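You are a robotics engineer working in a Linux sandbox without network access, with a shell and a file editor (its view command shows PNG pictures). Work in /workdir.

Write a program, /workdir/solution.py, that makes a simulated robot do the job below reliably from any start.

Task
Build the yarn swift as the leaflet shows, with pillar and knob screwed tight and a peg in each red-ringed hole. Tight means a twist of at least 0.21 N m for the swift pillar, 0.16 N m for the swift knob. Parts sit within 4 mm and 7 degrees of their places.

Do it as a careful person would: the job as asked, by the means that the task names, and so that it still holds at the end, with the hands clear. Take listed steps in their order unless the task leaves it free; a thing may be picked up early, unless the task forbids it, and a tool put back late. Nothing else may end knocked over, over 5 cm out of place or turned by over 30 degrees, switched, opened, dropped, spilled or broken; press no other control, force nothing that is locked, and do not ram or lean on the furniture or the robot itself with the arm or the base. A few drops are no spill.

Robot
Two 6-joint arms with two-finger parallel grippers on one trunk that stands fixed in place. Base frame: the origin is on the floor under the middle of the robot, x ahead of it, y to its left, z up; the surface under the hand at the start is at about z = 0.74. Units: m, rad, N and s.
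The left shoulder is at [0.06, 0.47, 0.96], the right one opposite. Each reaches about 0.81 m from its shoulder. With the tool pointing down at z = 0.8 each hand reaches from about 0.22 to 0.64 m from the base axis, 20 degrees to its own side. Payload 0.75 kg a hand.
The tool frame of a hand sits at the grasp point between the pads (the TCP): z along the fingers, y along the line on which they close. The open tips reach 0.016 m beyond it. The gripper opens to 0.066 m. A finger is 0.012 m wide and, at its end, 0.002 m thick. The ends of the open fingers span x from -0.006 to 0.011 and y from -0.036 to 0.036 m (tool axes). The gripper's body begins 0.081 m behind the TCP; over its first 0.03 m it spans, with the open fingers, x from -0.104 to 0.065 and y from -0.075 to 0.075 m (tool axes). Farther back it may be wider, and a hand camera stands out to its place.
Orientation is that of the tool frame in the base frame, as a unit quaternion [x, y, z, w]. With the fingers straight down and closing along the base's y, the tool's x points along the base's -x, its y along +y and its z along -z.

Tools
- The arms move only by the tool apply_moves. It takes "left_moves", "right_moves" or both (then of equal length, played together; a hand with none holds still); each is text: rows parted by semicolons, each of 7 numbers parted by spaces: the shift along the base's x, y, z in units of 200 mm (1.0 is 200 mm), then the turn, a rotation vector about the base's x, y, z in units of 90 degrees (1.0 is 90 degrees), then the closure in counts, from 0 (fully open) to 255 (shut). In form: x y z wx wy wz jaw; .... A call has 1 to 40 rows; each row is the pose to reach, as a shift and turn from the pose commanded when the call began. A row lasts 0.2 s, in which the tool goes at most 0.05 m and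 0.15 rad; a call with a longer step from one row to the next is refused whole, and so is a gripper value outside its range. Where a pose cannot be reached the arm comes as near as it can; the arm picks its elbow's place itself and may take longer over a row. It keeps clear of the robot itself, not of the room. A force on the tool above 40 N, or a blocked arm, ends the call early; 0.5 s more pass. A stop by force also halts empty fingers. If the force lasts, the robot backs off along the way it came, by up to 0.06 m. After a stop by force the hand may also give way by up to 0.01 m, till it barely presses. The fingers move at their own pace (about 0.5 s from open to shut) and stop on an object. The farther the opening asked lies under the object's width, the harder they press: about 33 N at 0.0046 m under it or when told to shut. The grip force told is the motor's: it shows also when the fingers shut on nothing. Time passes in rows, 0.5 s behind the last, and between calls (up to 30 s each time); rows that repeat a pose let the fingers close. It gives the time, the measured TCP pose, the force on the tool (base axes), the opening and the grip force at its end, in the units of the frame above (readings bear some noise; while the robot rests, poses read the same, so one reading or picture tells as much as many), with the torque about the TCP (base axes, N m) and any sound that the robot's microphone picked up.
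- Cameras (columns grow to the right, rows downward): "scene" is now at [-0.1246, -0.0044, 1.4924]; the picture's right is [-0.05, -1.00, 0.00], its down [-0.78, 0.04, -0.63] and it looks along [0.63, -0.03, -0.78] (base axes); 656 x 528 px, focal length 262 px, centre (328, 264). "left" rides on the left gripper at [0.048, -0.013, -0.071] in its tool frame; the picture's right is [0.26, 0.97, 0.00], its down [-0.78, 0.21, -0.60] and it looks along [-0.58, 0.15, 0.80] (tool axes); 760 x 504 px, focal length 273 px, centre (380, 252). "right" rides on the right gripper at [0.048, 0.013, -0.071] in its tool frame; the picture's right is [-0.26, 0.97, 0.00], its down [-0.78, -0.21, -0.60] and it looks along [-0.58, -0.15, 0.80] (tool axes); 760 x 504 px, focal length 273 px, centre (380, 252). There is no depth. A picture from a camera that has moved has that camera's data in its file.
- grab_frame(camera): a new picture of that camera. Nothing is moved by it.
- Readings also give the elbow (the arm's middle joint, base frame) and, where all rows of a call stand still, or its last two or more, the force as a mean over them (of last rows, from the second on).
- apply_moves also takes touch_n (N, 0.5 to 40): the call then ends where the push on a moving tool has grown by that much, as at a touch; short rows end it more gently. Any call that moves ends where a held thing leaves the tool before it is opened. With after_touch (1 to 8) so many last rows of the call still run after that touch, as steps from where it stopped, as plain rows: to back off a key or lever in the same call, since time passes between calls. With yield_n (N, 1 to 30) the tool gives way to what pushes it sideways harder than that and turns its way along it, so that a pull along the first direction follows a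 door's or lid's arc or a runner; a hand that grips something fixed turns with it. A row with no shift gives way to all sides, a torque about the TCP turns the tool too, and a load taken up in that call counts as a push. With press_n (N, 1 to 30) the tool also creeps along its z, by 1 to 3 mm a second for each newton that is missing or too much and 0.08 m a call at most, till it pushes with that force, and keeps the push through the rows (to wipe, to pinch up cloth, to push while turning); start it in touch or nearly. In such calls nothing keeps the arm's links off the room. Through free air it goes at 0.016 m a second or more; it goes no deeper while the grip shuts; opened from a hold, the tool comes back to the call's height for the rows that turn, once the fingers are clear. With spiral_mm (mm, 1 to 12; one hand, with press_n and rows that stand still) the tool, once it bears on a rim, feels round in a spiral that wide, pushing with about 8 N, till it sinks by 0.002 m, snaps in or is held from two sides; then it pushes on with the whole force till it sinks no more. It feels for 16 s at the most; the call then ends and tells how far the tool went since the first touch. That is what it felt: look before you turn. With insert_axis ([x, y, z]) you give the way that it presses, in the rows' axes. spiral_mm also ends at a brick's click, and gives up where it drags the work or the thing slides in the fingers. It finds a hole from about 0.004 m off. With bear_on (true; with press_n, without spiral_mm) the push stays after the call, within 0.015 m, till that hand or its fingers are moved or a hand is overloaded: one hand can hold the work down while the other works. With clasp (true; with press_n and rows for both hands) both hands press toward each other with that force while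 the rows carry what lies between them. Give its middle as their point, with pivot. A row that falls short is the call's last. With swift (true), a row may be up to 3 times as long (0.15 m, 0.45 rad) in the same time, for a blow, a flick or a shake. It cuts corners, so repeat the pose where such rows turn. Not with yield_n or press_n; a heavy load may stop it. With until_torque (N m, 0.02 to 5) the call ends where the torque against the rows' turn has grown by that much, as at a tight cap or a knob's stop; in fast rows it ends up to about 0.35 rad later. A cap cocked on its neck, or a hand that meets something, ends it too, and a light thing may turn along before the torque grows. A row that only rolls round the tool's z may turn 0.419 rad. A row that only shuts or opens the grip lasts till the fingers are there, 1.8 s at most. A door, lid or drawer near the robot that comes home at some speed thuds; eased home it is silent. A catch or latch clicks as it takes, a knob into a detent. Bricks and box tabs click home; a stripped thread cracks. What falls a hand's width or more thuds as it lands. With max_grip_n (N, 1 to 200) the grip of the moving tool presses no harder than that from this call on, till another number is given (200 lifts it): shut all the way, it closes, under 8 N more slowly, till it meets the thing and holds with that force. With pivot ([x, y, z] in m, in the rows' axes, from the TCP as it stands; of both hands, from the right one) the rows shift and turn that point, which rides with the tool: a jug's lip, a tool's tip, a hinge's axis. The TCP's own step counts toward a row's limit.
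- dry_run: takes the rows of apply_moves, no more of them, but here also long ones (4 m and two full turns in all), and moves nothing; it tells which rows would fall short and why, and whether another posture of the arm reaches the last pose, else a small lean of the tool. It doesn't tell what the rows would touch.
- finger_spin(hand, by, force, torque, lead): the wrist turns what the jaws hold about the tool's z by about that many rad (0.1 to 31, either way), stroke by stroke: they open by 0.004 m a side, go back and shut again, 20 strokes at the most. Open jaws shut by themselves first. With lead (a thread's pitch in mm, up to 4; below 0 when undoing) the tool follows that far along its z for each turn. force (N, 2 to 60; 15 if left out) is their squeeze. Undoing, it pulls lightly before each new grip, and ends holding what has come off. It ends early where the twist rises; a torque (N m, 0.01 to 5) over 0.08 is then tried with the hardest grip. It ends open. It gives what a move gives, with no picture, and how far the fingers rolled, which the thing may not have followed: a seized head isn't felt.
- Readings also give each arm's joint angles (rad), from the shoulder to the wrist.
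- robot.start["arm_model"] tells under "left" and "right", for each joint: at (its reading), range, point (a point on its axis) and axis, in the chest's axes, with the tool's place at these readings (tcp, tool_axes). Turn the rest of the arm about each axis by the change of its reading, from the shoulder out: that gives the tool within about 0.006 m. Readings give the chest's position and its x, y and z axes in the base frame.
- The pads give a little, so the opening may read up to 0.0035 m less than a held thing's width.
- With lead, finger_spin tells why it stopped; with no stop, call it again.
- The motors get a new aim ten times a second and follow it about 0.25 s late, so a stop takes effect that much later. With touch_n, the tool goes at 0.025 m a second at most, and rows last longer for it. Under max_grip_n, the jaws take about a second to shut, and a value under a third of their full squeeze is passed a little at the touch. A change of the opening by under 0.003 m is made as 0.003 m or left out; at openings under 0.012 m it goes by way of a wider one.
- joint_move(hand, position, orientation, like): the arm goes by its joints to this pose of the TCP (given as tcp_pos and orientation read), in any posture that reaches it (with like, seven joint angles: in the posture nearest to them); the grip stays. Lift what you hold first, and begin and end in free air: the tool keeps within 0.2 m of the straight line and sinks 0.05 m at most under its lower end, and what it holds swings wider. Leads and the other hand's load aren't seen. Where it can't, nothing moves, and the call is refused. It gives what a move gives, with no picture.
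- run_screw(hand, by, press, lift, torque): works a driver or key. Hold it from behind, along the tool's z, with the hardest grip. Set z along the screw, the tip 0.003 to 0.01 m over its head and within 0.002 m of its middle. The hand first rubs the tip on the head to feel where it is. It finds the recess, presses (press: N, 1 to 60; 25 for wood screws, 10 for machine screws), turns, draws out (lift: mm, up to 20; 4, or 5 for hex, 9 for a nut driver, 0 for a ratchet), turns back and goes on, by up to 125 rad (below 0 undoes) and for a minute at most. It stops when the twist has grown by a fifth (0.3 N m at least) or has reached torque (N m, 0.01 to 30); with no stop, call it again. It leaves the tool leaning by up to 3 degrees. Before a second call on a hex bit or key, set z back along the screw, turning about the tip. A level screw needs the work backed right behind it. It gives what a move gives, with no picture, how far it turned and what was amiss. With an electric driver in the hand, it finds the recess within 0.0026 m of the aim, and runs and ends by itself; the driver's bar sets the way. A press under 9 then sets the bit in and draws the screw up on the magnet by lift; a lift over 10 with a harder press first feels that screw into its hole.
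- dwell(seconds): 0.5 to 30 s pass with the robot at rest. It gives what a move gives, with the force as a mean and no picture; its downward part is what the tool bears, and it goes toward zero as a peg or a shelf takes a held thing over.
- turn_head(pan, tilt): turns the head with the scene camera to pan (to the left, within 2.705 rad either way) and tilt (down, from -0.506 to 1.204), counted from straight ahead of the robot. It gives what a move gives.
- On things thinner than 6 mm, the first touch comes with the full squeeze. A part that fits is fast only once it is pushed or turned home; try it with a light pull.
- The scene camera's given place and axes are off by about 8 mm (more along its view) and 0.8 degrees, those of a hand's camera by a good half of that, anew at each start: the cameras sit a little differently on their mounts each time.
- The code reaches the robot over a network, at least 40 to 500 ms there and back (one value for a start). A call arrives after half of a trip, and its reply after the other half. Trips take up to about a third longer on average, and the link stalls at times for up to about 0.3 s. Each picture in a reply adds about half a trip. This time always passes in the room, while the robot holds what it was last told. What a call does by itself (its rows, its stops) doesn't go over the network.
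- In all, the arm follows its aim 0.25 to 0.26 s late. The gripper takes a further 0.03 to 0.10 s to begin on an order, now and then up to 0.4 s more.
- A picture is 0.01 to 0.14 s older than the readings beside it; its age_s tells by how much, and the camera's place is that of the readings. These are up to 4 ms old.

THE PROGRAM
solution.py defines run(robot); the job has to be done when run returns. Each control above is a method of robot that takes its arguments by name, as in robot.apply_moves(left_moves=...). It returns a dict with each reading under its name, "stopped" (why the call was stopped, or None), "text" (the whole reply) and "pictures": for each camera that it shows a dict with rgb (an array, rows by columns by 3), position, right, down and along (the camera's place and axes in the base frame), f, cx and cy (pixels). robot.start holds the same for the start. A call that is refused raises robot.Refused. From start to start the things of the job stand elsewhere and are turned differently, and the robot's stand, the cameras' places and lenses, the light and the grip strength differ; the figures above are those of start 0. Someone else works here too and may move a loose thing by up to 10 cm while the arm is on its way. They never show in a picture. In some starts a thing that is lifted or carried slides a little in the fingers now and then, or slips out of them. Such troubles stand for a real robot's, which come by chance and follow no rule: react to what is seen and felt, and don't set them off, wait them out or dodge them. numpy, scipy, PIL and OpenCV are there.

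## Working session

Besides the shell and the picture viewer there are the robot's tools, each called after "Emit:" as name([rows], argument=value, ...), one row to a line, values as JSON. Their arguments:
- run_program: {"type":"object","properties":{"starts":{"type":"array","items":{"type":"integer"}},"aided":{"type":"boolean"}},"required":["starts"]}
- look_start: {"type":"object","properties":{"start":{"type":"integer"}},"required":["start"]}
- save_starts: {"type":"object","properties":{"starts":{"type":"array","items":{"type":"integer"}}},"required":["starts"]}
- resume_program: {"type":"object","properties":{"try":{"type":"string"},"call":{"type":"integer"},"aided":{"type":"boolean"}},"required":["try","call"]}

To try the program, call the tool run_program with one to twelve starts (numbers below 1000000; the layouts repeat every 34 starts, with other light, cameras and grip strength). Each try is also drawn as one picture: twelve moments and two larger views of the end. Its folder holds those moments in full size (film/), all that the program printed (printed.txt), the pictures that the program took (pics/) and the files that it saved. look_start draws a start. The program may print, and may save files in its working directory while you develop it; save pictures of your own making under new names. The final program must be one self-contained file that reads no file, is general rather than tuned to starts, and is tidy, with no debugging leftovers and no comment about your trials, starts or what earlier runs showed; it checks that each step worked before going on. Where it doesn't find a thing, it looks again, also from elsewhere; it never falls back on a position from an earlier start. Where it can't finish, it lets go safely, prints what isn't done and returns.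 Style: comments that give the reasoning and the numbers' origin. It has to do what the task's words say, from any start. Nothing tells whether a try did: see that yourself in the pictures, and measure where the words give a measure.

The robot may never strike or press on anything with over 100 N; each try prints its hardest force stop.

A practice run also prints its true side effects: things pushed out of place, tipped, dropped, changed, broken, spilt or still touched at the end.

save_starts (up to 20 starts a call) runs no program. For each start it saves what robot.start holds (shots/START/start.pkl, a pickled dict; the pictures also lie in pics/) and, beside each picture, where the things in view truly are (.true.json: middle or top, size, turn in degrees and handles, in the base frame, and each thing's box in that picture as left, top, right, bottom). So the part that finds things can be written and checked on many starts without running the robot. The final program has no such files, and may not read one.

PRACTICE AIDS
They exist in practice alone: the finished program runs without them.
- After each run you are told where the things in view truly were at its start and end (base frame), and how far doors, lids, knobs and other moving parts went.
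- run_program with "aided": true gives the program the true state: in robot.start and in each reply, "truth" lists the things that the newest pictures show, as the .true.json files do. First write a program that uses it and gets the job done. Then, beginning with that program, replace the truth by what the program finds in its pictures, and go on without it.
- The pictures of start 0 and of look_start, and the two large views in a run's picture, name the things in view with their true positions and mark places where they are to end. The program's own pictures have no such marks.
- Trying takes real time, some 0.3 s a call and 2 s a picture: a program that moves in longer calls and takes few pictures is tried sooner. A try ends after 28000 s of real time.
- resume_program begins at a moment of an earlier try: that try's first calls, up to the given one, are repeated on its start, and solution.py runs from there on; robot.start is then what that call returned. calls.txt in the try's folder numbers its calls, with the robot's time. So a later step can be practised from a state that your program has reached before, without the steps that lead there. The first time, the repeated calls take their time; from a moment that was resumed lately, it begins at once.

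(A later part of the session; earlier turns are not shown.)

```bash
cd /workdir; cat src/30*
```

```text
# ---------------------------------------------------------------- pictures

def camera_pose(picture):
    T = pose(picture["position"])
    T[:3, :3] = Rotation.from_matrix(np.c_[picture["right"], picture["down"], picture["along"]]).as_matrix()
    return T


def read(image, pixels):
    pixels = pixels.astype(np.float32)
    return cv2.remap(image, pixels[..., 0], pixels[..., 1], cv2.INTER_LINEAR, borderMode=cv2.BORDER_REPLICATE)


class View:
    """A picture, and for each paint a map of how well each pixel's colour agrees with it."""

    def __init__(self, picture):
        self.focal, self.middle = picture["f"], np.array([picture["cx"], picture["cy"]]) - 0.5
        self.size = np.array(picture["rgb"].shape[1::-1])
        image = cv2.GaussianBlur(picture["rgb"].astype(np.float32), (0, 0), 0.6) + 4
        # The grey table fills most of any picture, so it sets the white balance and the exposure.
        some = image[::4, ::4].reshape(-1, 3)
        some = some[(some.mean(1) > 45) & (some.max(1) < 250)]
        tints, tint = np.log(some[:, ::2] / some[:, 1:2]), np.zeros(2)
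        for width in (0.3, 0.2, 0.1, 0.06):
            grey = np.argsort(norm(tints - tint, axis=1))[:max(200, np.sum(norm(tints - tint, axis=1) < width))]
            tint = np.median(tints[grey], 0)
        self.image = image / (np.exp([tint[0], 0, tint[1]]) * np.median(some[grey, 1])).astype(np.float32)
        red, blue = (np.log(self.image[..., k] / self.image[..., 1]) for k in (0, 2))
        light = self.image.mean(2)
        self.neutral = ramp(np.hypot(red, blue), 0.2, 0.1)
        around = cv2.resize(cv2.medianBlur(cv2.resize(light * 100, None, fx=0.125, fy=0.125).astype(np.uint8), 25),
                            tuple(self.size.tolist())) / np.float32(100)
        self.paints = [ramp(red, -0.05, -0.2),
                       ramp(blue, -0.12, -0.25) * ramp(red, 0.35, 0.25) * ramp(light, 0.3, 0.45),
                       ramp(red, 0.13, 0.28) * ramp(red + blue, -0.17, 0.0) * ramp(light, 0.95, 0.65),
                       ramp(red + blue, -0.15, -0.35),
                       self.neutral * ramp(light / np.maximum(around, 0.6), 1.05, 1.25),
                       ramp(red, 0.1, 0.2) * ramp(blue, -0.15, -0.28) * ramp(light, 0.15, 0.3),
                       ramp(light, 0.45, 0.3) * ramp(np.hypot(red, blue), 0.35, 0.2)]
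        self.light, self.red, self.blue = light, red, blue

    def project(self, points):
        return points[..., :2] / np.maximum(points[..., 2:], MM) * self.focal + self.middle

    def shows(self, points, border=4):
        pixels = self.project(points)
        return (points[..., 2] > 0.02) & ((pixels > border) & (pixels < self.size - 1 - border)).all(-1)

    def paint(self, paints, pixels, maps=None):
        """Row by row, the agreement of the pixels with that row's paint."""
        values = np.zeros(pixels.shape[:2], np.float32)
        for paint in np.unique(paints):
            values[paints == paint] = read((maps or self.paints)[paint], pixels[paints == paint])
        return values


class Outline:
    """Points along those edges of a shape that the camera sees, with T the shape's pose in the camera's axes."""

    def __init__(self, view, shape, T, others, most=260):
        eye = inv(T)[:3, 3]
        sight = eye - shape.edges[:, :3]
        left, right = (np.sum(shape.edges[:, k:k + 3] * sight, 1) > 0 for k in (6, 9))
        seen = (left != right) | (left & right & (shape.edges[:, 12] != SMOOTH))
        edges, rim = shape.edges[seen], (left != right)[seen]
        along = edges[:, 3:6] - edges[:, :3]
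        pixels = norm(along, axis=1) * view.focal / norm(sight[seen] - along / 2, axis=1)
        ends = np.cumsum(pixels * np.where(edges[:, 12] == MARK, 1.5, 1))
        gap = max(2.0, ends[-1] / 3 / most)
        spots = np.arange(gap / 2, ends[-1], gap)
        index = np.searchsorted(ends, spots)
        edges, rim, along = edges[index], rim[index], along[index]
        points = edges[:, 3:6] - along * ((ends[index] - spots) / np.diff(ends, prepend=0)[index])[:, None]
        keep = np.flatnonzero(view.shows(moved(T, points)))
        keep = keep[~shape.hides(points[keep], eye, -0.25 * MM)]
        for other, place, margin in others:
            here = moved(T, points[keep])
            near = norm(np.cross(unit(here), moved(place, other.centre)), axis=1) < other.radius + margin
            if near.any():
                back = inv(place)
                keep = np.delete(keep, np.flatnonzero(near)[other.hides(moved(back, here[near]), back[:3, 3], margin)])
        keep = keep[::1 + len(keep) // (2 * most)]
        self.points, self.rim, self.paints = points[keep], rim[keep], edges[keep, 13].astype(int)
        self.plain = np.where(self.rim | (edges[keep, 12] == MARK), 1, 0.2)  # creases are often too faint to see
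        here = moved(T, self.points)
        self.pixels = view.project(here)
        # How each pixel moves with a twist of the shape.
        slope = (np.eye(3)[:2] - here[:, :2, None] / here[:, 2, None, None] * Z) * view.focal / here[:, 2, None, None]
        slope = slope @ T[:3, :3]
        self.flow = np.concatenate([slope, np.cross(self.points[:, None], slope)], 2)
        self.normals = unit(np.einsum("nij,nj->ni", slope, along[keep])[:, ::-1] * [1, -1])
        outward = np.einsum("nij,nj,ni->n", slope, edges[keep, 6:9] + edges[keep, 9:12], self.normals)
        self.normals *= np.where(self.rim & (outward < 0), -1, 1)[:, None]
        self.across = np.einsum("ni,nij->nj", self.normals, self.flow)

    def doubt(self, covariance):
        """How far, in pixels, the outline may lie from where it is drawn (one standard deviation)."""
        return np.sqrt(np.percentile(np.sum(self.across @ covariance * self.across, 1), 90))

    def importance(self, covariance):
        """A weight for each point: a bar's short end tells what its long sides cannot."""
        rows = self.across * np.sqrt(self.plain)[:, None]
        leverage = np.sum(rows @ inv(rows.T @ rows + 10 * inv(covariance)) * rows, 1)
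        return np.clip(leverage / leverage.mean(), 0, 6) + 0.4 * self.rim


def rough_match(view, outline, covariance, seed):
    """The likely twist that has the shape's paint inside its rim and not outside, by narrowing random trials."""
    shares = np.cumsum(outline.importance(covariance) * outline.rim)
    rim = np.searchsorted(shares, (np.arange(80) + 0.5) / 80 * shares[-1])
    random, root = np.random.default_rng(seed), np.linalg.cholesky(covariance)
    trials = random.normal(size=(1500, 6)) * 1.3
    for width in np.geomspace(np.clip(outline.doubt(covariance) / 4, 1.5, 5), 1.5, 4):
        maps = {paint: cv2.GaussianBlur(view.paints[paint], (0, 0), width * 0.7) for paint in set(outline.paints)}
        pixels = outline.pixels[rim, None] + np.einsum("nij,kj->nki", outline.flow[rim], trials @ root.T, optimize=True)
        inner, outer = (view.paint(outline.paints[rim], pixels + side * width * outline.normals[rim, None], maps)
                        for side in (-1, 1))
        best = trials[np.argsort(0.004 * np.sum(trials ** 2, 1) - (inner - 0.8 * outer).mean(0))[:12]]
        trials = np.repeat(best, 60, 0) + random.normal(size=(720, 6)) * min(0.5, width / outline.doubt(covariance))
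        trials[::60] = best
    return root @ best[0]


def find_edges(view, outline, reach):
    """For each point of the outline: how far along its normal the picture's edge lies, and how surely."""
    steps = np.arange(-reach - 2.5, reach + 2.6, 0.5)
    pixels = outline.pixels[:, None] + steps[:, None] * outline.normals[:, None]
    colours, paint = read(view.image, pixels), view.paint(outline.paints, pixels)
    steps, inner, outer = steps[5:-5], paint[:, :-10], paint[:, 10:]
    contrast = norm(colours[:, 6:-4] - colours[:, 4:-6], axis=2)
    peak = np.zeros(contrast.shape, bool)
    peak[:, 1:-1] = (contrast[:, 1:-1] >= contrast[:, :-2]) & (contrast[:, 1:-1] > contrast[:, 2:])
    doubt = 0.1 if reach > 4 else 0.5  # close by, the edge's place counts for more than its colours
    fitting = np.where(outline.rim[:, None], (doubt + inner) * (1 + doubt - outer) / (1 + doubt) ** 2,
                       (doubt + np.maximum(inner, outer)) / (1 + doubt))
    strength = contrast ** 2 / (contrast ** 2 + 0.06 ** 2)  # the table's mottle stays under 0.03
    score = peak * (contrast > 0.035) * strength * fitting * np.exp(-0.5 * (steps / reach) ** 2)
    rows, best = np.arange(len(score)), np.clip(score.argmax(1), 1, len(steps) - 2)
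    before, top, after = (contrast[rows, best + k] for k in (-1, 0, 1))
    offset = steps[best] + np.clip(0.25 * (before - after) / np.minimum(before - 2 * top + after, -1e-9), -0.5, 0.5)
    weight = strength[rows, best] * np.sqrt(fitting[rows, best]) * (score[rows, best] > 0.03)
    return offset, weight, np.where(outline.rim, inner[rows, best], np.maximum(inner, outer)[rows, best])


@dataclass
class Match:
    T: np.ndarray  # the shape's pose in the camera's axes
    information: np.ndarray  # what the picture tells about a twist of it
    support: float  # share of the outline that lies on an edge of the picture
    weakest: float  # the same among those edges that fix the shape along one of its axes, for the worst axis
    colour: float  # share that has the right paint beside it
    surprise: float  # distance from the expected pose, in standard deviations

    def merit(self):
        return 0.7 * self.support + 0.3 * self.weakest + 0.2 * (self.colour - 0.8) - 0.004 * self.surprise ** 2


def fit_edges(view, shape, T, reaches, expected, covariance, others):
    """Draws the shape from the pose T onto the picture's edges, seeking them ever less far away."""
    stiffness = inv(covariance)
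    for reach in reaches:
        outline = Outline(view, shape, T, others)
        if outline.rim.sum() < 12:
            return None
        offset, weight, colour = find_edges(view, outline, reach)
        weight = weight * (outline.rim | (reach < 5))
        drift, twist = twist_of(inv(expected) @ T), np.zeros(6)
        for scale in np.geomspace(reach / 2, max(0.4, reach / 6), 5):
            # Neighbouring points err alike, so each counts as if good to a pixel only.
            trust = weight / (1 + ((offset - outline.across @ twist) / scale) ** 2) / np.clip(scale, 1, 2) ** 2
            information = outline.across.T @ (outline.across * trust[:, None])
            twist = np.linalg.solve(information + stiffness, outline.across.T @ (trust * offset) - stiffness @ drift)
        T = T @ nudge(twist)
    on_edge = (weight > 0) & (abs(offset - outline.across @ twist) < 0.9)
    share, drift = outline.importance(covariance), twist_of(inv(expected) @ T)
    fixing = unit(outline.across[:, :3]) ** 2 * outline.plain[:, None]
    weakest = np.min(on_edge @ fixing[:, :2] / (fixing[:, :2].sum(0) + 0.5))
    return Match(T, information, np.average(on_edge, weights=share), weakest, np.average(colour, weights=share),
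                 np.sqrt(drift @ stiffness @ drift))


def match_shape(view, shape, expected, covariance, others):
    """The best of a few fits of the shape to the picture. None if too little of it is in view."""
    outline = Outline(view, shape, expected, others)
    if outline.rim.sum() < 12:
        return None
    doubt, matches = outline.doubt(covariance), []
    for attempt in range(4 if doubt > 2.5 else 2):
        reach = np.clip(doubt * (1, 3)[attempt % 2] + 2, 3, (6, 20)[attempt % 2])
        reaches = np.r_[np.geomspace(reach, 2, 2 + int(2 * np.log(reach / 2))), 2]
        start = expected @ nudge(rough_match(view, outline, covariance, attempt)) if doubt > 2.5 else expected
        matches += filter(None, [fit_edges(view, shape, start, reaches, expected, covariance, others)])
        if matches and matches[-1].merit() > 0.88:
            break
    return max(matches, key=Match.merit, default=None)


# ---------------------------------------------------------------- what is believed to be where

class Belief:
    """One Kalman filter over the errors of the joints, of the cameras' mounts and of the things' poses."""

    def __init__(self, size=240):
        self.x, self.P, self.used = np.zeros(size), np.zeros((size, size)), 0

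    def reserve(self, sigma):
        index = slice(self.used, self.used + len(sigma))
        self.used += len(sigma)
        self.restart(index, np.diag(np.square(sigma)))
        return index

    def restart(self, index, covariance):
        self.x[index] = self.P[index] = self.P[:, index] = 0
        self.P[index, index] = covariance

    def measure(self, rows, misses, sigma):
        gain = self.P @ rows.T @ inv(rows @ self.P @ rows.T + np.diag(np.square(sigma)))
        self.x += gain @ misses
        self.shrink(gain @ rows @ self.P)

    def shrink(self, amount):
        self.P -= (amount + amount.T) / 2

    def relative(self, frame, base):
        """The frame's pose in the base's axes, and the twist of it that each error causes."""
        T = frame.pose()
        return inv(base.pose()) @ T, adjoint(inv(T)) @ (frame.twists() - base.twists())

    def expect(self, frame, camera):
        """Where the camera should see the frame; one picture is trusted to 0.15 mm and 0.1 degrees at best."""
        T, rows = self.relative(frame, camera)
        floor = spread(0.1 + 0.6 * norm(T[:3, 3]), 0.1) ** 2
        return T, rows, rows @ self.P @ rows.T + np.diag(floor)

    def absorb(self, frame, camera, match):
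        before = self.x.copy()
        for _ in range(3):
            T, rows, covariance = self.expect(frame, camera)
            miss = twist_of(inv(T) @ match.T) + rows @ (self.x - before)
            self.x = before + self.P @ rows.T @ np.linalg.solve(covariance, miss)
        joint = match.information @ inv(np.eye(6) + covariance @ match.information)
        self.shrink(self.P @ rows.T @ joint @ rows @ self.P)


class Room:
    """The base frame, on which every chain of frames ends."""

    def __init__(self, belief):
        self.belief = belief

    def pose(self):
        return np.eye(4)

    def twists(self):
        return np.zeros((6, len(self.belief.x)))


class Frame:
    """A pose that is known only so well and rides on a parent: the room, a hand or another frame."""

    def __init__(self, parent, local, sigma):
        self.belief, self.parent, self.rest = parent.belief, parent, local
        self.index = self.belief.reserve(sigma)

    def local(self):
        return self.rest @ nudge(self.belief.x[self.index])

    def pose(self):
        return self.parent.pose() @ self.local()

    def twists(self):
        twists = self.parent.twists()
        twists[:, self.index] += adjoint(self.pose())
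        return twists

    def covariance(self, sigma, axes):
        back = np.kron(np.eye(2), self.pose()[:3, :3].T @ axes.pose()[:3, :3])
        return back @ np.diag(np.square(sigma)) @ back.T

    def put(self, parent, local, sigma):
        """Forgets what was known. The new doubt is given along the parent's axes."""
        self.parent, self.rest = parent, local
        self.belief.x[self.index] = 0
        self.belief.restart(self.index, self.covariance(sigma, parent))

    def loosen(self, sigma, axes=None):
        self.belief.P[self.index, self.index] += self.covariance(sigma, axes or self.parent)

    def hand_over(self, parent):
        """Lets the frame ride on another parent from where it is now."""
        self.rest, rows = self.belief.relative(self, parent)
        self.parent = parent
        self.belief.x[self.index] = 0
        self.belief.P[self.index] = rows @ self.belief.P
        self.belief.P[:, self.index] = self.belief.P @ rows.T

    def pin(self, point, direction, value, sigma):
        """Tells the filter how far along one of the parent's directions a point of the frame lies."""
        T, rows = self.belief.relative(self, self.parent)
        own = direction @ T[:3, :3]
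        self.belief.measure(np.r_[own, np.cross(point, own)][None] @ rows, [value - direction @ moved(T, point)], [sigma])
```

```bash
cd /workdir; cat src/40* src/45*
```

```text
# ---------------------------------------------------------------- one arm

FULL_OPENING = 0.066
# The joints are springs (N m per rad) with dry friction, so a joint comes to rest short of its command.
# These figures were read off the force and angle readings; the arm refines the last two as it moves.
STIFFNESS = np.array([80, 80, 70, 30, 30, 15.0])
DEAD_BAND = np.array([5, 13, 9, 3, 3, 5]) * 1e-3
DROOP = np.array([0, -3, -2.5, 0, 0, 0]) * 1e-3  # rad for each N m of the hand's weight
# The true angles differ from their readings by a constant, by some bending, and by a rest that wanders.
OFFSET_SIGMA = np.array([25, 25, 25, 40, 40, 40]) * 1e-3
BENDING_SIGMA = np.array([1, 3, 4, 8, 8, 1]) * 1e-3
WANDER_SIGMA = np.array([1.5, 1.5, 2, 3, 3, 3]) * 1e-3
# The joints' ranges, cut where the arm would leave the table's room, stretch out straight or fold onto itself.
LOWEST = np.array([-0.9, -1.7, CRANK + 0.15, -3.03, -1.8, -3.03])
HIGHEST = np.array([1.9, 1.21, 2.8, 3.03, 2.17, 3.03])


def joint_torques(side, q, force, point=np.zeros(3)):
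    """The torques that a force at a point of the tool puts on the joints."""
    T, twists = forward(side, q)
    return twists.T @ np.r_[force, np.cross(moved(T, point), force)]


class Arm:
    """Moves the true tool, which is neither where it is read to be nor where it is told to go."""

    def __init__(self, robot, belief, name):
        self.robot, self.belief, self.name, self.side = robot, belief, name, 1 if name == "right" else -1
        self.offset, self.bending, self.wander = map(belief.reserve, (OFFSET_SIGMA, BENDING_SIGMA, WANDER_SIGMA))
        self.reading = self.held = None
        self.note(robot.start)
        self.command, self.closure = self.reading, 0
        mount = inv(forward(self.side, self.reading)[0]) @ camera_pose(robot.start["pictures"][name])
        self.camera = Frame(self, mount, spread(4.5, 0.3))  # the task's figures for the mount
        # For each joint, its lead = bias + droop * weight + dead band * direction, as a small Kalman filter.
        self.leads = np.c_[np.zeros(6), DROOP, DEAD_BAND]
        self.lead_doubt = np.array([np.diag([0.005, 0.002, 0.4 * band]) ** 2 for band in DEAD_BAND])

    def note(self, reply):
        """Takes in new readings. The joints are read in steps of 1.5 mrad; the tool's place is finer."""
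        self.reply = reply
        self.width, self.torque = reply[self.name + "_width"], np.array(reply[self.name + "_torque"])
        q = np.delete(reply[self.name + "_joint angles"], 2)
        T, twists = forward(self.side, q)
        told = pose(reply[self.name + "_tcp_pos"], Rotation.from_quat(reply[self.name + "_orientation"]).as_rotvec())
        sigma = spread(0.15, 0.07)
        rows = adjoint(pose(-T[:3, 3])) @ twists / sigma[:, None]
        q = q + np.linalg.solve(rows.T @ rows + np.eye(6) / 0.0007 ** 2, rows.T @ (step_between(T, told) / sigma))
        if self.reading is not None:
            kept = np.exp(-norm(q - self.reading) / 1.5)
            self.belief.x[self.wander] *= kept
            self.belief.P[self.wander] *= kept
            self.belief.P[:, self.wander] *= kept
            self.belief.P[self.wander, self.wander] += np.diag(WANDER_SIGMA ** 2 * (1 - kept ** 2))
        self.reading, self.weight = q, self.weight_at(q)

    def load_at(self, q):
        if self.held is None:
            return np.zeros(6)
        return joint_torques(self.side, q, -self.held.weight * Z, moved(self.held.local(), self.held.shape.centre))

    def weight_at(self, q):
        return joint_torques(self.side, q, -11 * Z, -0.12 * Z) + self.load_at(q)

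    def error(self, weight):
        x = self.belief.x
        return x[self.offset] + x[self.wander] + x[self.bending] * weight

    def angles(self):
        return self.reading + self.error(self.weight)

    def pose(self):
        return forward(self.side, self.angles())[0]

    def twists(self):
        joints, twists = forward(self.side, self.angles())[1], np.zeros((6, len(self.belief.x)))
        twists[:, self.offset] = twists[:, self.wander] = joints
        twists[:, self.bending] = joints * self.weight
        return twists

    def strain(self, q):
        """A cost for each posture: it grows near a joint's end and near a straight wrist, and is infinite there."""
        told = q - self.error(self.weight)
        room = np.minimum(told - LOWEST, HIGHEST - told) / [0.1, 0.04, 0.1, 0.2, 0.08, 0.15]
        room = np.concatenate([room, abs(told[..., 4:5]) / 0.2], -1)
        return np.where(room.min(-1) > 1, np.sum(ramp(room, 3, 1) ** 2, -1), np.inf)

    def jump(self, q):
        """Goes by the joints through free air; unlike rows, this sets the command anew."""
        q = np.clip(q - self.error(self.weight_at(q)), LOWEST, HIGHEST)
        T = forward(self.side, q)[0]
        self.note(self.robot.joint_move(hand=self.name, position=T[:3, 3].tolist(), like=np.insert(q, 2, 0).tolist(),
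                                        orientation=Rotation.from_matrix(T[:3, :3]).as_quat().tolist()))
        self.command = q
        self.check_arrival()

    def check_arrival(self):
        if self.reply["stopped"] or "out of reach" in self.reply["text"]:
            self.command = self.reading
            raise Trouble(f"the {self.name} arm did not get there: {self.reply['stopped'] or 'out of reach'}")

    def play(self, commands):
        """Sends the commands as rows, with more rows between those that lie too far apart."""
        rows, last = [], self.command
        for q in np.clip(commands, LOWEST, HIGHEST):
            step = step_between(forward(self.side, last)[0], forward(self.side, q)[0])
            turn = abs(q - last)[5] / 0.4 if abs(q - last)[:5].max() < 1e-9 else abs(q - last).sum() / 0.14
            rows += list(np.linspace(last, q, 2 + int(max(norm(step[:3]) / 0.046, turn)))[1:])
            last = q
        for first in range(0, len(rows), 40):
            start, part = forward(self.side, self.command)[0], rows[first:first + 40]
            steps = [step_between(start, forward(self.side, q)[0]) / np.repeat([0.2, np.pi / 2], 3) for q in part]
            text = "; ".join(" ".join(f"{value:.6f}" for value in step) + f" {self.closure}" for step in steps)
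            self.note(self.robot.apply_moves(**{self.name + "_moves": text}))
            self.command = part[-1]
            self.check_arrival()

    def follow(self, path, push=np.zeros(3), learn=True):
        """Goes through true joint angles, a row for each, with every joint told ahead by its lead.

        With a push (N), the joints are told further by what their springs need to exert it at the tool."""
        path = np.vstack([self.angles(), path])
        commands, directions = [], np.zeros(6)
        for k, q in enumerate(path[1:], 1):
            # A joint that has next to no way to go is told the middle of its dead band, and so stays put.
            way = path[min(k + 2, len(path) - 1)] - path[max(k - 3, 0)]
            directions = np.where(abs(way) > 0.0008, np.sign(way), directions)
            weight = self.weight_at(q)
            terms = np.c_[np.ones(6), weight, directions]
            sag = (joint_torques(self.side, q, push) - self.load_at(q)) / STIFFNESS
            commands.append(q - self.error(weight) + np.sum(self.leads * terms, 1) + sag)
        self.play(commands + commands[-1:] * 2)
        for joint in np.flatnonzero(directions * learn):
            doubt, row = self.lead_doubt[joint], terms[joint]
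            doubt[0, 0] += 0.001 ** 2 + 0.003 ** 2 * min(1, norm(path[-1] - path[0]))
            gain = doubt @ row / (row @ doubt @ row + 0.0015 ** 2)
            miss = self.command[joint] - self.reading[joint] - self.leads[joint] @ row - sag[joint]
            self.leads[joint] += gain * np.clip(miss, -0.02, 0.02)
            doubt -= np.outer(gain, row @ doubt)

    def angles_for(self, poses):
        return near_angles(self.side, np.reshape(poses, (-1, 4, 4)), self.angles())

    def slide(self, T, pace=0.012, **options):
        """Goes straight to a pose nearby, by so many metres a row at most, and slows down before it."""
        start = self.pose()
        step = step_between(start, T)
        count = 1 + int(1.5 * max(norm(step[:3]), norm(step[3:]) / 10) / pace)
        shares = np.sin(np.linspace(0, np.pi / 2, count + 1)[1:])
        back = pose(-start[:3, 3]) @ start
        self.follow(self.angles_for([pose(start[:3, 3] + s * step[:3], s * step[3:]) @ back for s in shares]), **options)

    def miss(self, T, point=np.zeros(3)):
        """How far a point of the tool is from where the pose T would have it, and the turn that is lacking."""
        return step_between(self.pose() @ pose(point), T @ pose(point))

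    def settle(self, T, point=np.zeros(3), within=0.4 * MM, tries=5):
        """Corrects until the point is sideways within the distance; height and lean matter less."""
        for _ in range(tries):
            miss = self.miss(T, point)
            if norm(miss[:2]) < within and abs(miss[2]) < 3 * within and norm(miss[3:]) < 30 * within:
                return
            self.slide(T)

    def grip(self, width):
        self.closure = int(np.clip(round(255 * (1 - width / FULL_OPENING)), 0, 255))
        self.play([self.command] * 3)


# ---------------------------------------------------------------- the parts and how they can be held

TIP = np.array([3.4, 0, 14.7])  # the middle of a finger's end, in the tool's axes (mm)


@dataclass(eq=False)
class Grip:
    tool: np.ndarray  # the tool's pose in the part's axes
    width: float
    cost: float


def grip(point, in_tool, lean, width, cost=0.0):
    """The grip that has a point of the part at a given place between the fingers (mm, degrees)."""
    return Grip(tool_pose(np.array(point) * MM, 0, lean * DEG) @ pose(-np.array(in_tool) * MM), width * MM, cost)


def bar_grips(width):
    """Beside the notch, so that the fingers clear the bar that crosses there. Leaning gives a longer reach."""
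    return [grip((along, 0, 7), TIP, lean, width, cost)
            for along, lean, cost in ((31, 0, 0), (-33, 0, 0.2), (31, -25, 0.5), (-33, 20, 0.4), (-33, 40, 0.8))]


def flat_grips(width, height, leans):
    """For a low round part, with the fingers' lower corners at the given height."""
    return [grip((0, 0, height + abs(5 * np.sin(lean * DEG))), TIP * [lean != 0, 1, 1], lean, width, abs(lean) / 50)
            for lean in leans]


def lying(height, tilt):
    return pose(Z * height * MM) @ turned(Y, tilt * DEG)


class Thing(Frame):
    """A part with its weight (N), its grips, the poses it can rest in, and the turns that leave it looking alike."""

    def __init__(self, room, name, shape, symmetry, weight=0.0, grips=(), rests=()):
        super().__init__(room, np.eye(4), np.ones(6))
        self.name, self.shape, self.balls, self.weight, self.grips = name, shape, shape.balls(), weight, grips
        self.rests, self.round = [np.eye(4), *rests], symmetry > 2
        self.spins = np.array([turned(Z, k * 2 * np.pi / symmetry) for k in range(symmetry)])
        self.known = False

    def middle(self):
        return moved(self.pose(), self.shape.centre)

    def root(self):
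        """The thing itself, or the one at the bottom of those that it is built onto."""
        return self.parent.root() if isinstance(self.parent, Thing) else self


def make_things(room):
    # The pillar lies on its side. A grip at 45 degrees or so to its axis can hold it both lying and standing.
    pillar_grips = [grip((0, 0, 27), (0, 0, 9), 0, 30)] + [
        grip((0, 0, 24), (3, 0, 8), lean, 30, cost) for lean, cost in ((25, 0.3), (55, 0.5), (-42, 0.5), (90, 0), (-90, 0), (-65, 0.3))]
    peg_grips = [grip((0, 0, 52), (3, 0, 8), lean, 15, cost) for lean, cost in ((40, 0), (55, 0.2), (-40, 0.3), (90, 0), (-90, 0))]
    return [Thing(room, "studded foot", STUDDED_FOOT, 2, 1.1, bar_grips(36)),
            Thing(room, "cross foot", CROSS_FOOT, 2, 1.1, bar_grips(36)),
            Thing(room, "pillar", PILLAR, 24, 0.35, pillar_grips, [lying(15, 88.8)]),
            Thing(room, "bearing ring", RING, 24, 0.1, flat_grips(34, 2, (0, 20, 40))),
            Thing(room, "lower arm", LOWER_ARM, 2, 1.0, bar_grips(30)),
            Thing(room, "upper arm", UPPER_ARM_BAR, 2, 1.0, bar_grips(30)),
            Thing(room, "knob", KNOB, 24, 0.1, flat_grips(26, 6, (0, 20, 40))),
            Thing(room, "peg block", BLOCK, 2),
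            Thing(room, "leaflet", LEAFLET, 2),
            *(Thing(room, f"peg {number}", PEG, 24, 0.1, peg_grips, [lying(6, 88)]) for number in (1, 2, 3, 4))]
```

```bash
cd /workdir; cat src/50* src/60* src/70* src/75*
```

```text
# ---------------------------------------------------------------- the workplace

ON_TABLE = spread((0, 0, 0.2), (0.1, 0.1, 0))  # how truly a thing lies on the table


class Cell:
    """The robot, the things, and the pictures that keep track of them."""

    def __init__(self, robot):
        self.robot, self.belief = robot, Belief()
        self.room = Room(self.belief)
        self.left, self.right = self.arms = [Arm(robot, self.belief, name) for name in ("left", "right")]
        self.things = make_things(self.room)
        (self.foot, self.cross, self.pillar, self.ring, self.lower, self.upper, self.knob,
         self.block, self.leaflet, *self.pegs) = self.things
        for arm in self.arms:
            self.find_fingers(arm, View(robot.start["pictures"][arm.name]))

    def find_fingers(self, arm, view):
        """Where the fingers appear tells how the camera sits on the hand."""
        T, _, covariance = self.belief.expect(arm, arm.camera)
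        match = match_shape(view, fingers_shape(arm.width), T, covariance, [])
        found = match is not None and match.support > 0.8
        if found:
            self.belief.absorb(arm, arm.camera, match)
        return found

    def match(self, view, camera, thing):
        back = inv(camera.pose())
        others = [(other.shape, back @ other.pose(), MM) for other in self.things if other.known and other is not thing]
        others += [(fingers_shape(arm.width), back @ arm.pose(), 0.7 * MM) for arm in self.arms if arm.camera is camera]
        T, _, covariance = self.belief.expect(thing, camera)
        return match_shape(view, thing.shape, T, covariance, others)

    def confirm(self, view, camera, thing):
        """True if the picture shows the thing about where it is believed to be, which is then refined."""
        match = self.match(view, camera, thing)
        if match is None:
            return None
        good = match.support > 0.7 and match.weakest > 0.5 and (match.colour > 0.5 or thing is self.ring) and match.surprise < 5
        if good:
            self.belief.absorb(thing, camera, match)
        return good

    def confirm_moved(self, view, camera, thing):
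        """The same for a thing that may have slid in the fingers, or been nudged along with what it rides on."""
        before = self.belief.P.copy()
        if thing.parent in self.arms:
            thing.loosen(spread((6, 0.5, 6), (4, 12, 4)))
        else:
            thing.root().loosen(spread((5, 5, 0), (0, 0, 5)))
        good = self.confirm(view, camera, thing)
        if not good:
            self.belief.P = before
        return good

    def look(self, arm, *wanted):
        """Refines all things near the hand in a new picture. True if it shows those that are wanted."""
        view = View(self.robot.grab_frame(camera=arm.name)["pictures"][arm.name])
        eye = arm.camera.pose()[:3, 3]
        sizes = {thing: thing.shape.radius / norm(thing.middle() - eye) for thing in self.things
                 if thing.known and thing is not self.leaflet and norm(thing.middle() - eye) < 0.4}
        seen = {thing: self.confirm(view, arm.camera, thing) for thing in sorted(sizes, key=sizes.get, reverse=True)}
        return all([seen.get(thing) or self.confirm_moved(view, arm.camera, thing) for thing in wanted])

    def obstacles(self, *left_out):
        return [(t.shape, t.pose()) for t in self.things if t.known and t not in left_out]


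# ---------------------------------------------------------------- planning moves

SPARE = 0.016  # the fingers open by this much more than a part is wide
FAR = 0.04  # gaps are measured up to this size


def gaps_to(obstacles, points, radii):
    """For each row of balls, the smallest gap between them and the obstacles."""
    gaps = np.full(len(points), FAR)
    lows = points[..., 2] - radii
    for shape, T in obstacles:
        corners = moved(T, np.vstack(shape.corners))
        rows, balls = np.nonzero(lows < corners[:, 2].max() + FAR)
        near = norm(points[rows, balls] - moved(T, shape.centre), axis=1) < shape.radius + radii[balls] + FAR
        rows, balls = rows[near], balls[near]
        np.minimum.at(gaps, rows, shape.distance(moved(inv(T), points[rows, balls])) - radii[balls])
    return gaps


def clearance(arm, q, opening, obstacles, load=np.zeros((0, 4))):
    """For each posture, the smallest gap that hand, forearm and load (balls in the tool's axes) leave."""
    T, elbow = linkage(arm.side, q)
    balls = np.vstack([hand_balls(arm.side, opening), load])
    wrist = moved(T, -HAND_LENGTH * Z[None])
    points = np.concatenate([moved(T, balls[:, :3]), wrist + np.c_[[0.2, 0.4, 0.6]] * (elbow[:, None] - wrist)], 1)
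    radii = np.r_[balls[:, 3], [0.045] * 3]
    # The fingers' ends may come down to the table. The robot keeps its hands 47 mm from the edge of its platform
    # and 125 mm from the arm's column, as dry_run tells.
    table = points[..., 2] - radii - TABLE + np.where(radii > 0, 0, 6 * MM)
    platform = np.hypot(np.maximum(points[..., 0] - 0.18, 0), np.maximum(points[..., 2] - 0.76, 0)) - radii - 0.048
    column = norm(points[:, :-3, :2] - shoulder(arm.side)[:2], axis=2) - radii[:-3] - 0.125
    return np.min([gaps_to(obstacles, points, radii), table.min(1), platform.min(1), column.min(1)], 0)


def best_posture(arm, tools, opening, obstacles, lift=0.06):
    """The cost of the best of the tool poses, and its joint angles; the hand comes straight down onto it."""
    q = backward(arm.side, tools).reshape(-1, 6)
    tools = np.tile(tools, (2, 1, 1))
    # Fingers that close aslant would roll a lying part away.
    cost = arm.strain(q) + 0.05 * abs(q[:, 3:]).sum(1) + np.where(abs(tools[:, 2, 1]) < 0.2, 3 * abs(tools[:, 2, 1]), np.inf)
    q, tools, cost = (values[np.isfinite(cost)] for values in (q, tools, cost))
    if not len(q):
        return np.inf, None
    path = np.array([q] + [near_angles(arm.side, raised(tools, share * lift), q) for share in (0.4, 1)])
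    gap = clearance(arm, path.reshape(-1, 6), opening, obstacles).reshape(3, -1).min(0)
    cost += arm.strain(path[1:]).max(0) + np.where(gap > 1.5 * MM, 4 * MM / np.maximum(gap, MM), np.inf)
    return cost.min(), q[cost.argmin()]


def hold_cost(arm, thing, hold, T, obstacles):
    return hold.cost + best_posture(arm, T @ thing.spins @ hold.tool, hold.width + SPARE, obstacles)[0]


def free_route(arm, goal, obstacles, load):
    """Joint angles to pass through on the way to the goal: as few as keep hand and load clear of everything."""
    start = arm.angles()

    def vias(q):
        T = forward(arm.side, q)[0]
        inward = unit((shoulder(arm.side) - T[:3, 3]) * [1, 1, 0])
        poses = np.array([pose(pull * inward + max(0, height - T[2, 3]) * Z) @ T
                          for height in (0.88, 0.94, 1.0, 1.06) for pull in (0, 0.05, 0.11)])
        options = near_angles(arm.side, poses, q)
        return [[]] + [[via] for via in options[((options > LOWEST) & (options < HIGHEST)).all(1)] if norm(via - q) > 0.05]

    def sampled(corners):
        return np.vstack([np.linspace(a, b, 2 + int(abs(b - a).max() / 0.04)) for a, b in zip(corners, corners[1:])])

    ends = clearance(arm, np.array([start, goal]), arm.width, obstacles, load)
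    routes = [np.array([start, *first, *last, goal]) for first in vias(start) for last in vias(goal)]
    best, widest = None, -np.inf
    for route in sorted(routes, key=lambda r: norm(np.diff(r[:, :3], axis=0), axis=1).sum() + 0.1 * len(r)):
        path = sampled(route)
        # The gap is to grow from what it is at the two ends to 3 cm, as the joints sag and cut corners.
        from_ends = norm(path[:, None] - route[[0, -1]], axis=2)
        wanted = np.minimum(0.03, (ends + 0.1 * from_ends).min(1) - 2 * MM)
        spare = (clearance(arm, path, arm.width, obstacles, load) - wanted).min()
        if spare > widest:
            best, widest = route, spare
        if spare > 0:
            break
    if widest < -0.015:
        raise Trouble(f"there is no clear way for the {arm.name} arm")
    return best[1:]


def plan_carry(arms, thing, goal_costs, obstacles, spots):
    """The first stage of the cheapest way to bring a thing to its goal, setting it down twice at most.

    goal_costs has the cost of each arm and grip at the goal. Gives the arm, the grip and the spot, if any."""
    holds = [(arm, hold) for arm in arms for hold in thing.grips]
    first = np.array([hold_cost(arm, thing, hold, thing.pose(), obstacles) for arm, hold in holds])
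    last = np.array([goal_costs.get(pair, np.inf) for pair in holds])
    best = ((first + last).min(), holds[(first + last).argmin()], None)
    if best[0] > 4 and len(spots):
        costs = np.array([[extra + hold_cost(arm, thing, hold, T, obstacles) for arm, hold in holds] for T, extra in spots])
        there, onward = first + costs, (costs + last).min(1)
        onward = np.minimum(onward, (costs + (costs + onward[:, None]).min(0)).min(1) + 3)
        total = there + onward[:, None] + 3
        spot, pair = np.unravel_index(total.argmin(), total.shape)
        best = min(best, (total.min(), holds[pair], spots[spot][0]), key=lambda option: option[0])
    if not np.isfinite(best[0]):
        raise Trouble(f"no hand can take the {thing.name} where it has to go")
    return *best[1], best[2]


# ---------------------------------------------------------------- handling one part

class Handler(Cell):
    """Takes parts, carries them and sets them down."""

    def load(self, arm):
        return np.zeros((0, 4)) if arm.held is None else np.c_[moved(arm.held.local(), arm.held.balls[:, :3]), arm.held.balls[:, 3]]

    def travel(self, arm, goal):
        for via in free_route(arm, goal, self.obstacles(arm.held), self.load(arm)):
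            # Short stages keep joint_move on the line that was checked.
            for q in np.linspace(arm.angles(), via, 2 + int(abs(via - arm.angles())[:5].max() / 1.2))[1:]:
                arm.jump(q)

    def park(self, arm):
        """Off to its own side, clear of the other arm and of the head's view."""
        home = backward(arm.side, tool_pose((0.36, -0.58 * arm.side, 1.03))[None])[0, 0]
        if norm(arm.angles() - home) > 0.3:
            self.travel(arm, home)

    def hover(self, arm, q, height):
        """Brings the hand to a height above the pose that it has at these joint angles."""
        self.park(self.arms[arm is self.left])
        self.travel(arm, near_angles(arm.side, raised(forward(arm.side, q)[0], height)[None], q)[0])

    def take(self, arm, thing, hold):
        opening = hold.width + SPARE
        _, q = best_posture(arm, thing.pose() @ thing.spins @ hold.tool, opening, self.obstacles(thing))
        tool = inv(thing.pose()) @ forward(arm.side, q)[0]
        arm.grip(opening)
        self.hover(arm, q, 0.06)
        for height in (0.025, 0):
            if not self.look(arm, thing):
                raise Trouble(f"the {thing.name} is not where it was")
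            arm.slide(raised(thing.pose() @ tool, height))
        arm.settle(thing.pose() @ tool, within=MM, tries=2)
        arm.grip(0)
        # The pads give, and the fingers taper, so the opening reads up to 3.5 mm less than the part's width.
        if not -4 * MM < arm.width - hold.width < 2.5 * MM:
            raise Trouble(f"the fingers shut to {arm.width / MM:.0f} mm on the {thing.name}")
        arm.held = thing
        thing.hand_over(arm)
        thing.loosen(spread((1, 2, 1), (1.5, 2, 3)))
        thing.pin(moved(tool, TIP * MM), Y, 0, 0.4 * MM)
        arm.slide(raised(arm.pose(), 0.05))
        if not self.look(arm, thing):
            raise Trouble(f"the {thing.name} is not seen in the fingers")

    def bring(self, arm, T, height, roll=None):
        """Carries the held thing to a height above the pose T, turned as suits the arm. Gives that turn."""
        thing = arm.held
        _, q = best_posture(arm, T @ thing.spins @ inv(thing.local()), arm.width + SPARE, self.obstacles(thing), height)
        if q is None:
            raise Trouble(f"the {thing.name} cannot be brought there as it is held")
        if roll is not None:
            q[5] = roll
        spin = inv(T) @ forward(arm.side, q)[0] @ thing.local()
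        if thing.round:
            spin = turned(Z, heading(spin[:3, 0]))
        self.hover(arm, q, height)
        return spin

    def let_go(self, arm):
        arm.held = None
        arm.grip(arm.width + SPARE)
        arm.slide(raised(arm.pose(), 0.06), 0.02)

    def put_down(self, arm, T):
        thing = arm.held
        spin = self.bring(arm, T, 0.05)
        self.look(arm, thing)
        tool = T @ spin @ inv(thing.local())
        arm.slide(raised(tool, 0.008))
        arm.slide(raised(tool, -MM), 0.004, learn=False)
        thing.put(self.room, T, ON_TABLE + spread((3, 3, 0), (0, 0, 3)))
        self.let_go(arm)
        if not self.look(arm, thing):
            raise Trouble(f"the {thing.name} is not where it was put down")

    def spots(self, thing):
        """Free places on the table where the thing could be set down, each with a cost."""
        random = np.random.default_rng(0)
        places = random.uniform((0.30, -0.6, TABLE), (0.65, 0.6, TABLE), (300, 3))
        poses = np.array([pose(place, Z * random.uniform(0, 2 * np.pi)) @ thing.rests[k % len(thing.rests)]
                          for k, place in enumerate(places)])
        gaps = gaps_to(self.obstacles(thing), moved(poses, thing.balls[:, :3]), thing.balls[:, 3])
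        return [(T, 0) for T in poses[gaps > 0.03][:80]]

    def fetch(self, thing, goal_costs):
        """Gets the thing into a hand and a grip that suit its goal, by way of the table if need be."""
        for _ in range(3):
            arm, hold, spot = plan_carry(self.arms, thing, goal_costs, self.obstacles(thing), self.spots(thing))
            self.take(arm, thing, hold)
            if spot is None:
                return arm
            self.put_down(arm, spot)
        raise Trouble(f"the {thing.name} could not be got into a fitting grip")

    def goal_costs(self, thing, T):
        return {(arm, hold): hold_cost(arm, thing, hold, T, self.obstacles(thing)) for arm in self.arms for hold in thing.grips}


class Fitter(Handler):
    """Puts parts onto and into each other."""

    def line_up(self, arm, base, place, entry, roll=None):
        """Brings the held part just above where it starts to enter the base, that far above its place on it.

        Gives the tool's pose for each height of the part above that place, as it is believed at the time."""
        thing = arm.held
        spin = self.bring(arm, base.pose() @ place, entry + 0.04, roll)

        def tool(height):
            return raised(base.pose() @ place @ spin, height) @ inv(thing.local())

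        for height in (entry + 0.008, entry + 0.003):
            if not self.look(arm, thing, base):
                raise Trouble(f"the {thing.name} and the {base.name} are not both seen")
            arm.slide(tool(height))
        arm.settle(tool(entry + 0.003), thing.local()[:3, 3])
        return tool

    def sink(self, arm, tool, height):
        """Lowers the held part to a height, but never by more than 6 mm past what stops it. Gives the height reached."""
        point = arm.held.local()[:3, 3]
        now = -arm.miss(tool(0), point)[2]
        while now > height + 1.5 * MM:
            before = now
            arm.slide(tool(max(height - MM, now - 0.008)), 0.004, learn=False)
            now = -arm.miss(tool(0), point)[2]
            if before - now < MM:
                break
        return now
```

```bash
cd /workdir; for f in dev/build.py dev/dv.py dev/hook.py dev/ex.py dev/off.py dev/tile.py solution.py; do echo "### $f"; cat $f; done
```

```text
### dev/build.py
import glob,sys
src=''.join(open(f).read() for f in sorted(glob.glob('/workdir/src/*.py')))
open('/workdir/dev/sol.py','w').write(src)
### dev/dv.py
import sys,pickle,time; sys.path.insert(0,'/workdir/dev')
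from sol import *
np.set_printoptions(precision=2,suppress=True,linewidth=200)
def draw(pic,items,s=1.5,gamma=0.75,others=()):
    v=View(pic); im=cv2.resize(pic['rgb'][:,:,::-1],None,fx=s,fy=s,interpolation=cv2.INTER_CUBIC); im=(255*(im/255.)**gamma).astype(np.uint8)
    for it in items:
        shape,T=it[:2]; o=Outline(v,shape,T,it[2] if len(it)>2 else others); col=it[3] if len(it)>3 else None
        for p,k in zip(o.pixels,o.rim): cv2.circle(im,tuple(np.round(((p+0.5)*s-0.5)*16).astype(int)),12,col or ((0,0,255) if k else (255,128,0)),-1,cv2.LINE_AA,4)
    return im
def sheet(ims,cols,out='/workdir/dev/t.png'):
    ims=list(ims); h=max(i.shape[0] for i in ims); w=max(i.shape[1] for i in ims)
    ims=[np.pad(i,((0,h-i.shape[0]),(0,w-i.shape[1]),(0,0))) for i in ims]
    while len(ims)%cols: ims.append(ims[0]*0)
    cv2.imwrite(out,np.vstack([np.hstack(ims[i:i+cols]) for i in range(0,len(ims),cols)]))
SIDE={'left':-1,'right':1}
def Q(rd,h): return np.delete(np.array(rd[h+'_joint angles']),2)
### dev/hook.py
"""development wrappers: logging, overlays, truth"""
from dv import *
import sol,os
class Rec:
    def __init__(s,robot):
        s.r=robot; s.start=robot.start; s.Refused=robot.Refused; s.n=0; s.truth=robot.start.get('truth'); s.log=[]; s.clock=0; s.pic=None
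    def __getattr__(s,name):
        if name.startswith('__') or name=='r': raise AttributeError(name)
        f=getattr(s.r,name)
        def call(**kw):
            s.n+=1; out=f(**kw); s.log.append((name,kw,out))
            if out.get('truth'): s.truth=out['truth']
            if name=='grab_frame': s.pic=out['pictures'][kw['camera']]
            s.clock=out.get('clock',s.clock)
            extra={k:v for k,v in out.items() if not(k.startswith('left_') or k.startswith('right_') or k in('text','pictures','truth','clock','chest position','chest axes','head pan, tilt','stopped','arm_model','taken') or 'allow a turn' in k)}
            if extra or out.get('stopped'): print('   !! call',s.n,name,out.get('stopped'),extra)
            return out
        return call
    def save(s): pickle.dump((s.start,s.log),open('rec.pkl','wb'))
    def __getstate__(s): return {}
VERBOSE=True
SHORT=lambda t:{'studded foot':'foot','bearing ring':'ring','peg block':'block'}.get(t.name,t.name.replace('peg ','p').split()[0])
def spy(C):
    match,confirm,look=C.match,C.confirm,C.look
    def match_(self,view,camera,thing,*a,**k):
        m=match(self,view,camera,thing,*a,**k); self._m=m; self._e=self.belief.expect(thing,camera)[0]; return m
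    def confirm_(self,view,camera,thing,*a,**k):
        ok=confirm(self,view,camera,thing,*a,**k); m=self._m
        if m is not None:
            d=np.linalg.norm((m.T[:3,3]-self._e[:3,3]))*1000
            self.__dict__.setdefault('_seen',[]).append((thing,m,ok,d))
        return ok
    def look_(self,arm,*a,**k):
        self._seen=[]; out=look(self,arm,*a,**k); report(self,arm); return out
    C.match,C.confirm,C.look=match_,confirm_,look_
def report(self,arm):
    r=self.robot
    if VERBOSE: print('   look',r.n,arm.name[0],' | '.join('%s%s %d/%d/%d z%.1f d%.1f'%('' if ok else '**',SHORT(t),m.support*100,m.weakest*100,m.colour*100,m.surprise,d) for t,m,ok,d in self._seen))
    back=inv(arm.camera.pose()); F=(fingers_shape(arm.width),back@arm.pose(),.7e-3)
    oth=lambda t:[(o.shape,back@o.pose(),MM) for o in self.things if o.known and o is not t]+[F]
    im=draw(r.pic,[(t.shape,m.T,oth(t),None if ok else (0,255,255)) for t,m,ok,d in self._seen],1.25)
    os.makedirs('ov',exist_ok=True); cv2.imwrite('ov/%03d.jpg'%r.n,im,[cv2.IMWRITE_JPEG_QUALITY,90])
def from_truth(cell,truth,sig=2,only=None):
    pegs=iter(cell.pegs)
    for t in truth:
        c=np.array(t['centre']); yaw=t['yaw']*DEG; n=t['name']; T=pose([c[0],c[1],TABLE],Z*yaw)
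        th={'studded swift foot':cell.foot,'cross foot':cell.cross,'bearing ring':cell.ring,'swift knob':cell.knob,'swift pillar':cell.pillar,'peg block':cell.block,'leaflet':cell.leaflet}.get(n)
        if n=='swift arm': th=cell.lower if t['tilt']<90 else cell.upper
        if n=='yarn peg': th=next(pegs); T=raised(T,.004)
        if n=='swift pillar' and t['tilt']>45: T=T@pose([.0445,0,0],Z*np.pi)@cell.pillar.rests[1]
        if th is None or (only and th is not only): continue
        th.put(cell.room,T,ON_TABLE+spread((sig,sig,0),(0,0,1))+(spread(0,(1,1,0)) if n=='yarn peg' else 0)); th.known=True
def tell(cell,*names):
    for t in cell.robot.truth:
        if any(n in t['name'] for n in names): print('   truth',t['name'],t['centre'],t['yaw'],t['tilt'],t['foot_top_z'])
def where(t):
    T=t.pose(); return '%s at %s yaw %.1f tilt %.1f'%(t.name,np.round(T[:3,3]*1000,1),heading(T[:3,0])/DEG,np.arccos(min(1,T[2,2]))/DEG)
def state(arm,T=None,tag='',point=np.zeros(3)):
    m=arm.miss(T,point)*1000 if T is not None else None
    print(tag,arm.name[0],'#%d t=%.0f'%(arm.robot.n,arm.robot.clock),'tcp',np.round(arm.pose()[:3,3]*1000,1),'miss',None if m is None else np.round(m,1),'lead',np.round((arm.command-arm.reading)*1000),'F',arm.reply[arm.name+'_wrist_force'],'T',arm.reply[arm.name+'_torque'],'w',arm.width)
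def checkpoint(cell,name):
    pickle.dump(cell,open('/workdir/dev/cp_%s.pkl'%name,'wb')); print('== checkpoint',name,'after call',cell.robot.n); 
def restore(robot,name):
    cell=pickle.load(open('/workdir/dev/cp_%s.pkl'%name,'rb')); cell.robot=robot
    for a in cell.arms: a.robot=robot
    return cell

def trace(C,*names):
    for n in names:
        def wrap(f,n=n):
            def g(self,*a,**k):
                def show(v):
                    if isinstance(v,(Thing,Arm)): return v.name
                    if isinstance(v,Grip): return 'grip(lean %.0f at %s)'%(np.arctan2(v.tool[0,2],-v.tool[2,2])/DEG,np.round(v.tool[:3,3]*1000))
                    if isinstance(v,np.ndarray) and v.shape==(4,4): return 'T%s z%s'%(np.round(v[:3,3]*1000),np.round(v[:3,2],1))
                    return '' if isinstance(v,(dict,list)) or callable(v) else str(v)
                print('>> %s #%d t=%.0f'%(n,self.robot.n,self.robot.clock),' '.join(show(v) for v in a)); return f(self,*a,**k)
            return g
        setattr(C,n,wrap(getattr(C,n)))
def relsd(c,f,b):
    T,rows=c.belief.relative(f,b); return np.sqrt(np.diag(rows@c.belief.P@rows.T))*1000
### dev/ex.py
from hook import *
spy(Cell); trace(Handler,'take','put_down','bring')
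def fetch(c,t,goal):
    for _ in range(3):
        try: return c.fetch(t,goal())
        except Trouble as e:
            print('TROUBLE',e)
            for a in c.arms: c.park(a)
            c.robot.grab_frame(camera='scene'); from_truth(c,c.robot.truth,only=t)
def start(robot):
    c=Fitter(robot); L,R=c.arms
    from_truth(c,robot.truth)
    for a in c.arms: c.park(a)
    for a,views in((R,[([.42,-.42,.93],0,0),([.40,-.08,.90],20,15)]),(L,[([.40,.1,.92],-90,0),([.40,.3,.95],0,0)])):
        for p,yaw,lean in views:
            c.travel(a,a.angles_for(tool_pose(p,yaw*DEG,lean*DEG))[0]); c.look(a)
        c.park(a)
    return c
def seat(c,t,base,place,entry,sigma):
    a=fetch(c,t,lambda:c.goal_costs(t,base.pose()@place))
    tool=c.line_up(a,base,place,entry); P=t.local()[:3,3]; state(a,tool(entry+.003),'near',P)
    print('sunk to',c.sink(a,tool,0)); state(a,tool(0),'down',P)
    t.put(base,place,sigma); c.foot.loosen(spread((1,1,0),(0,0,1))); c.let_go(a); c.look(a,t)
### dev/off.py
"""offline: all hand pictures of start 5 with their readings"""
from hook import *
import json
def shots5():
    out=[]
    start,log=pickle.load(open('/workdir/runs/010_start5/rec.pkl','rb')); last=None
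    for name,kw,r in log:
        if name=='grab_frame': out.append((kw['camera'],last,r['pictures'][kw['camera']]))
        else: last=r
    for l in pickle.load(open('/workdir/runs/006_start5/log.pkl','rb')): out.append(l[:3])
    for l in pickle.load(open('/workdir/runs/007_start5/log.pkl','rb')):
        if 'pic' in l: out.append((l['h'],l['rd'],l['pic']))
    return start,out
class Fake:
    def __init__(s,start): s.start=start; s.n=0; s.clock=0; s.truth=start.get('truth')
    def grab_frame(s,camera): return {'pictures':{camera:s.pic}}
### dev/tile.py
import sys,cv2,numpy as np
# usage: tile.py out cols scale files...
out,cols,sc=sys.argv[1],int(sys.argv[2]),float(sys.argv[3])
ims=[]
for f in sys.argv[4:]:
    im=cv2.imread(f); im=cv2.resize(im,(int(760*sc),int(504*sc)),interpolation=cv2.INTER_AREA if sc<1 else cv2.INTER_CUBIC)
    cv2.putText(im,f.split('/')[-1],(5,18),0,0.6,(0,0,255),2); ims.append(im)
while len(ims)%cols: ims.append(ims[0]*0)
cv2.imwrite(out,np.vstack([np.hstack(ims[i:i+cols]) for i in range(0,len(ims),cols)]))
### solution.py
import sys; sys.path.insert(0,'/workdir/dev')
from ex import *
def run(robot):
    robot=Rec(robot); robot.n=112
    try: go(robot)
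    finally: robot.save()
def go(robot):
    c=restore(robot,'e'); a=c.left; P=c.pillar.local()[:3,3]
    T0=a.pose()
    def tr(): robot.grab_frame(camera='left'); tell(c,'pillar','studded')
    for stroke in range(5):
        a.follow([a.angles()],learn=False); a.grip(.046); state(a,None,'open')
        q=a.command.copy(); q[5]=2.8; a.play([q]); 
        T=tool_pose([*T0[:2,3],T0[2,3]]); q=a.angles_for(T)[0]; q[5]=a.angles()[5]; a.slide(forward(a.side,q)[0]); state(a,None,'back')
        a.grip(0); state(a,None,'shut')
        a.follow([a.angles()],push=-8*Z,learn=False); state(a,None,'press')
        for k in range(4):
            a.play([a.command+np.r_[0,0,0,0,0,1.4*a.side]]); state(a,None,'  turn')
            if abs(a.command-a.reading)[5]>.025: break
        tr()
        if abs(a.command-a.reading)[5]>.025: break
    checkpoint(c,'f')
```

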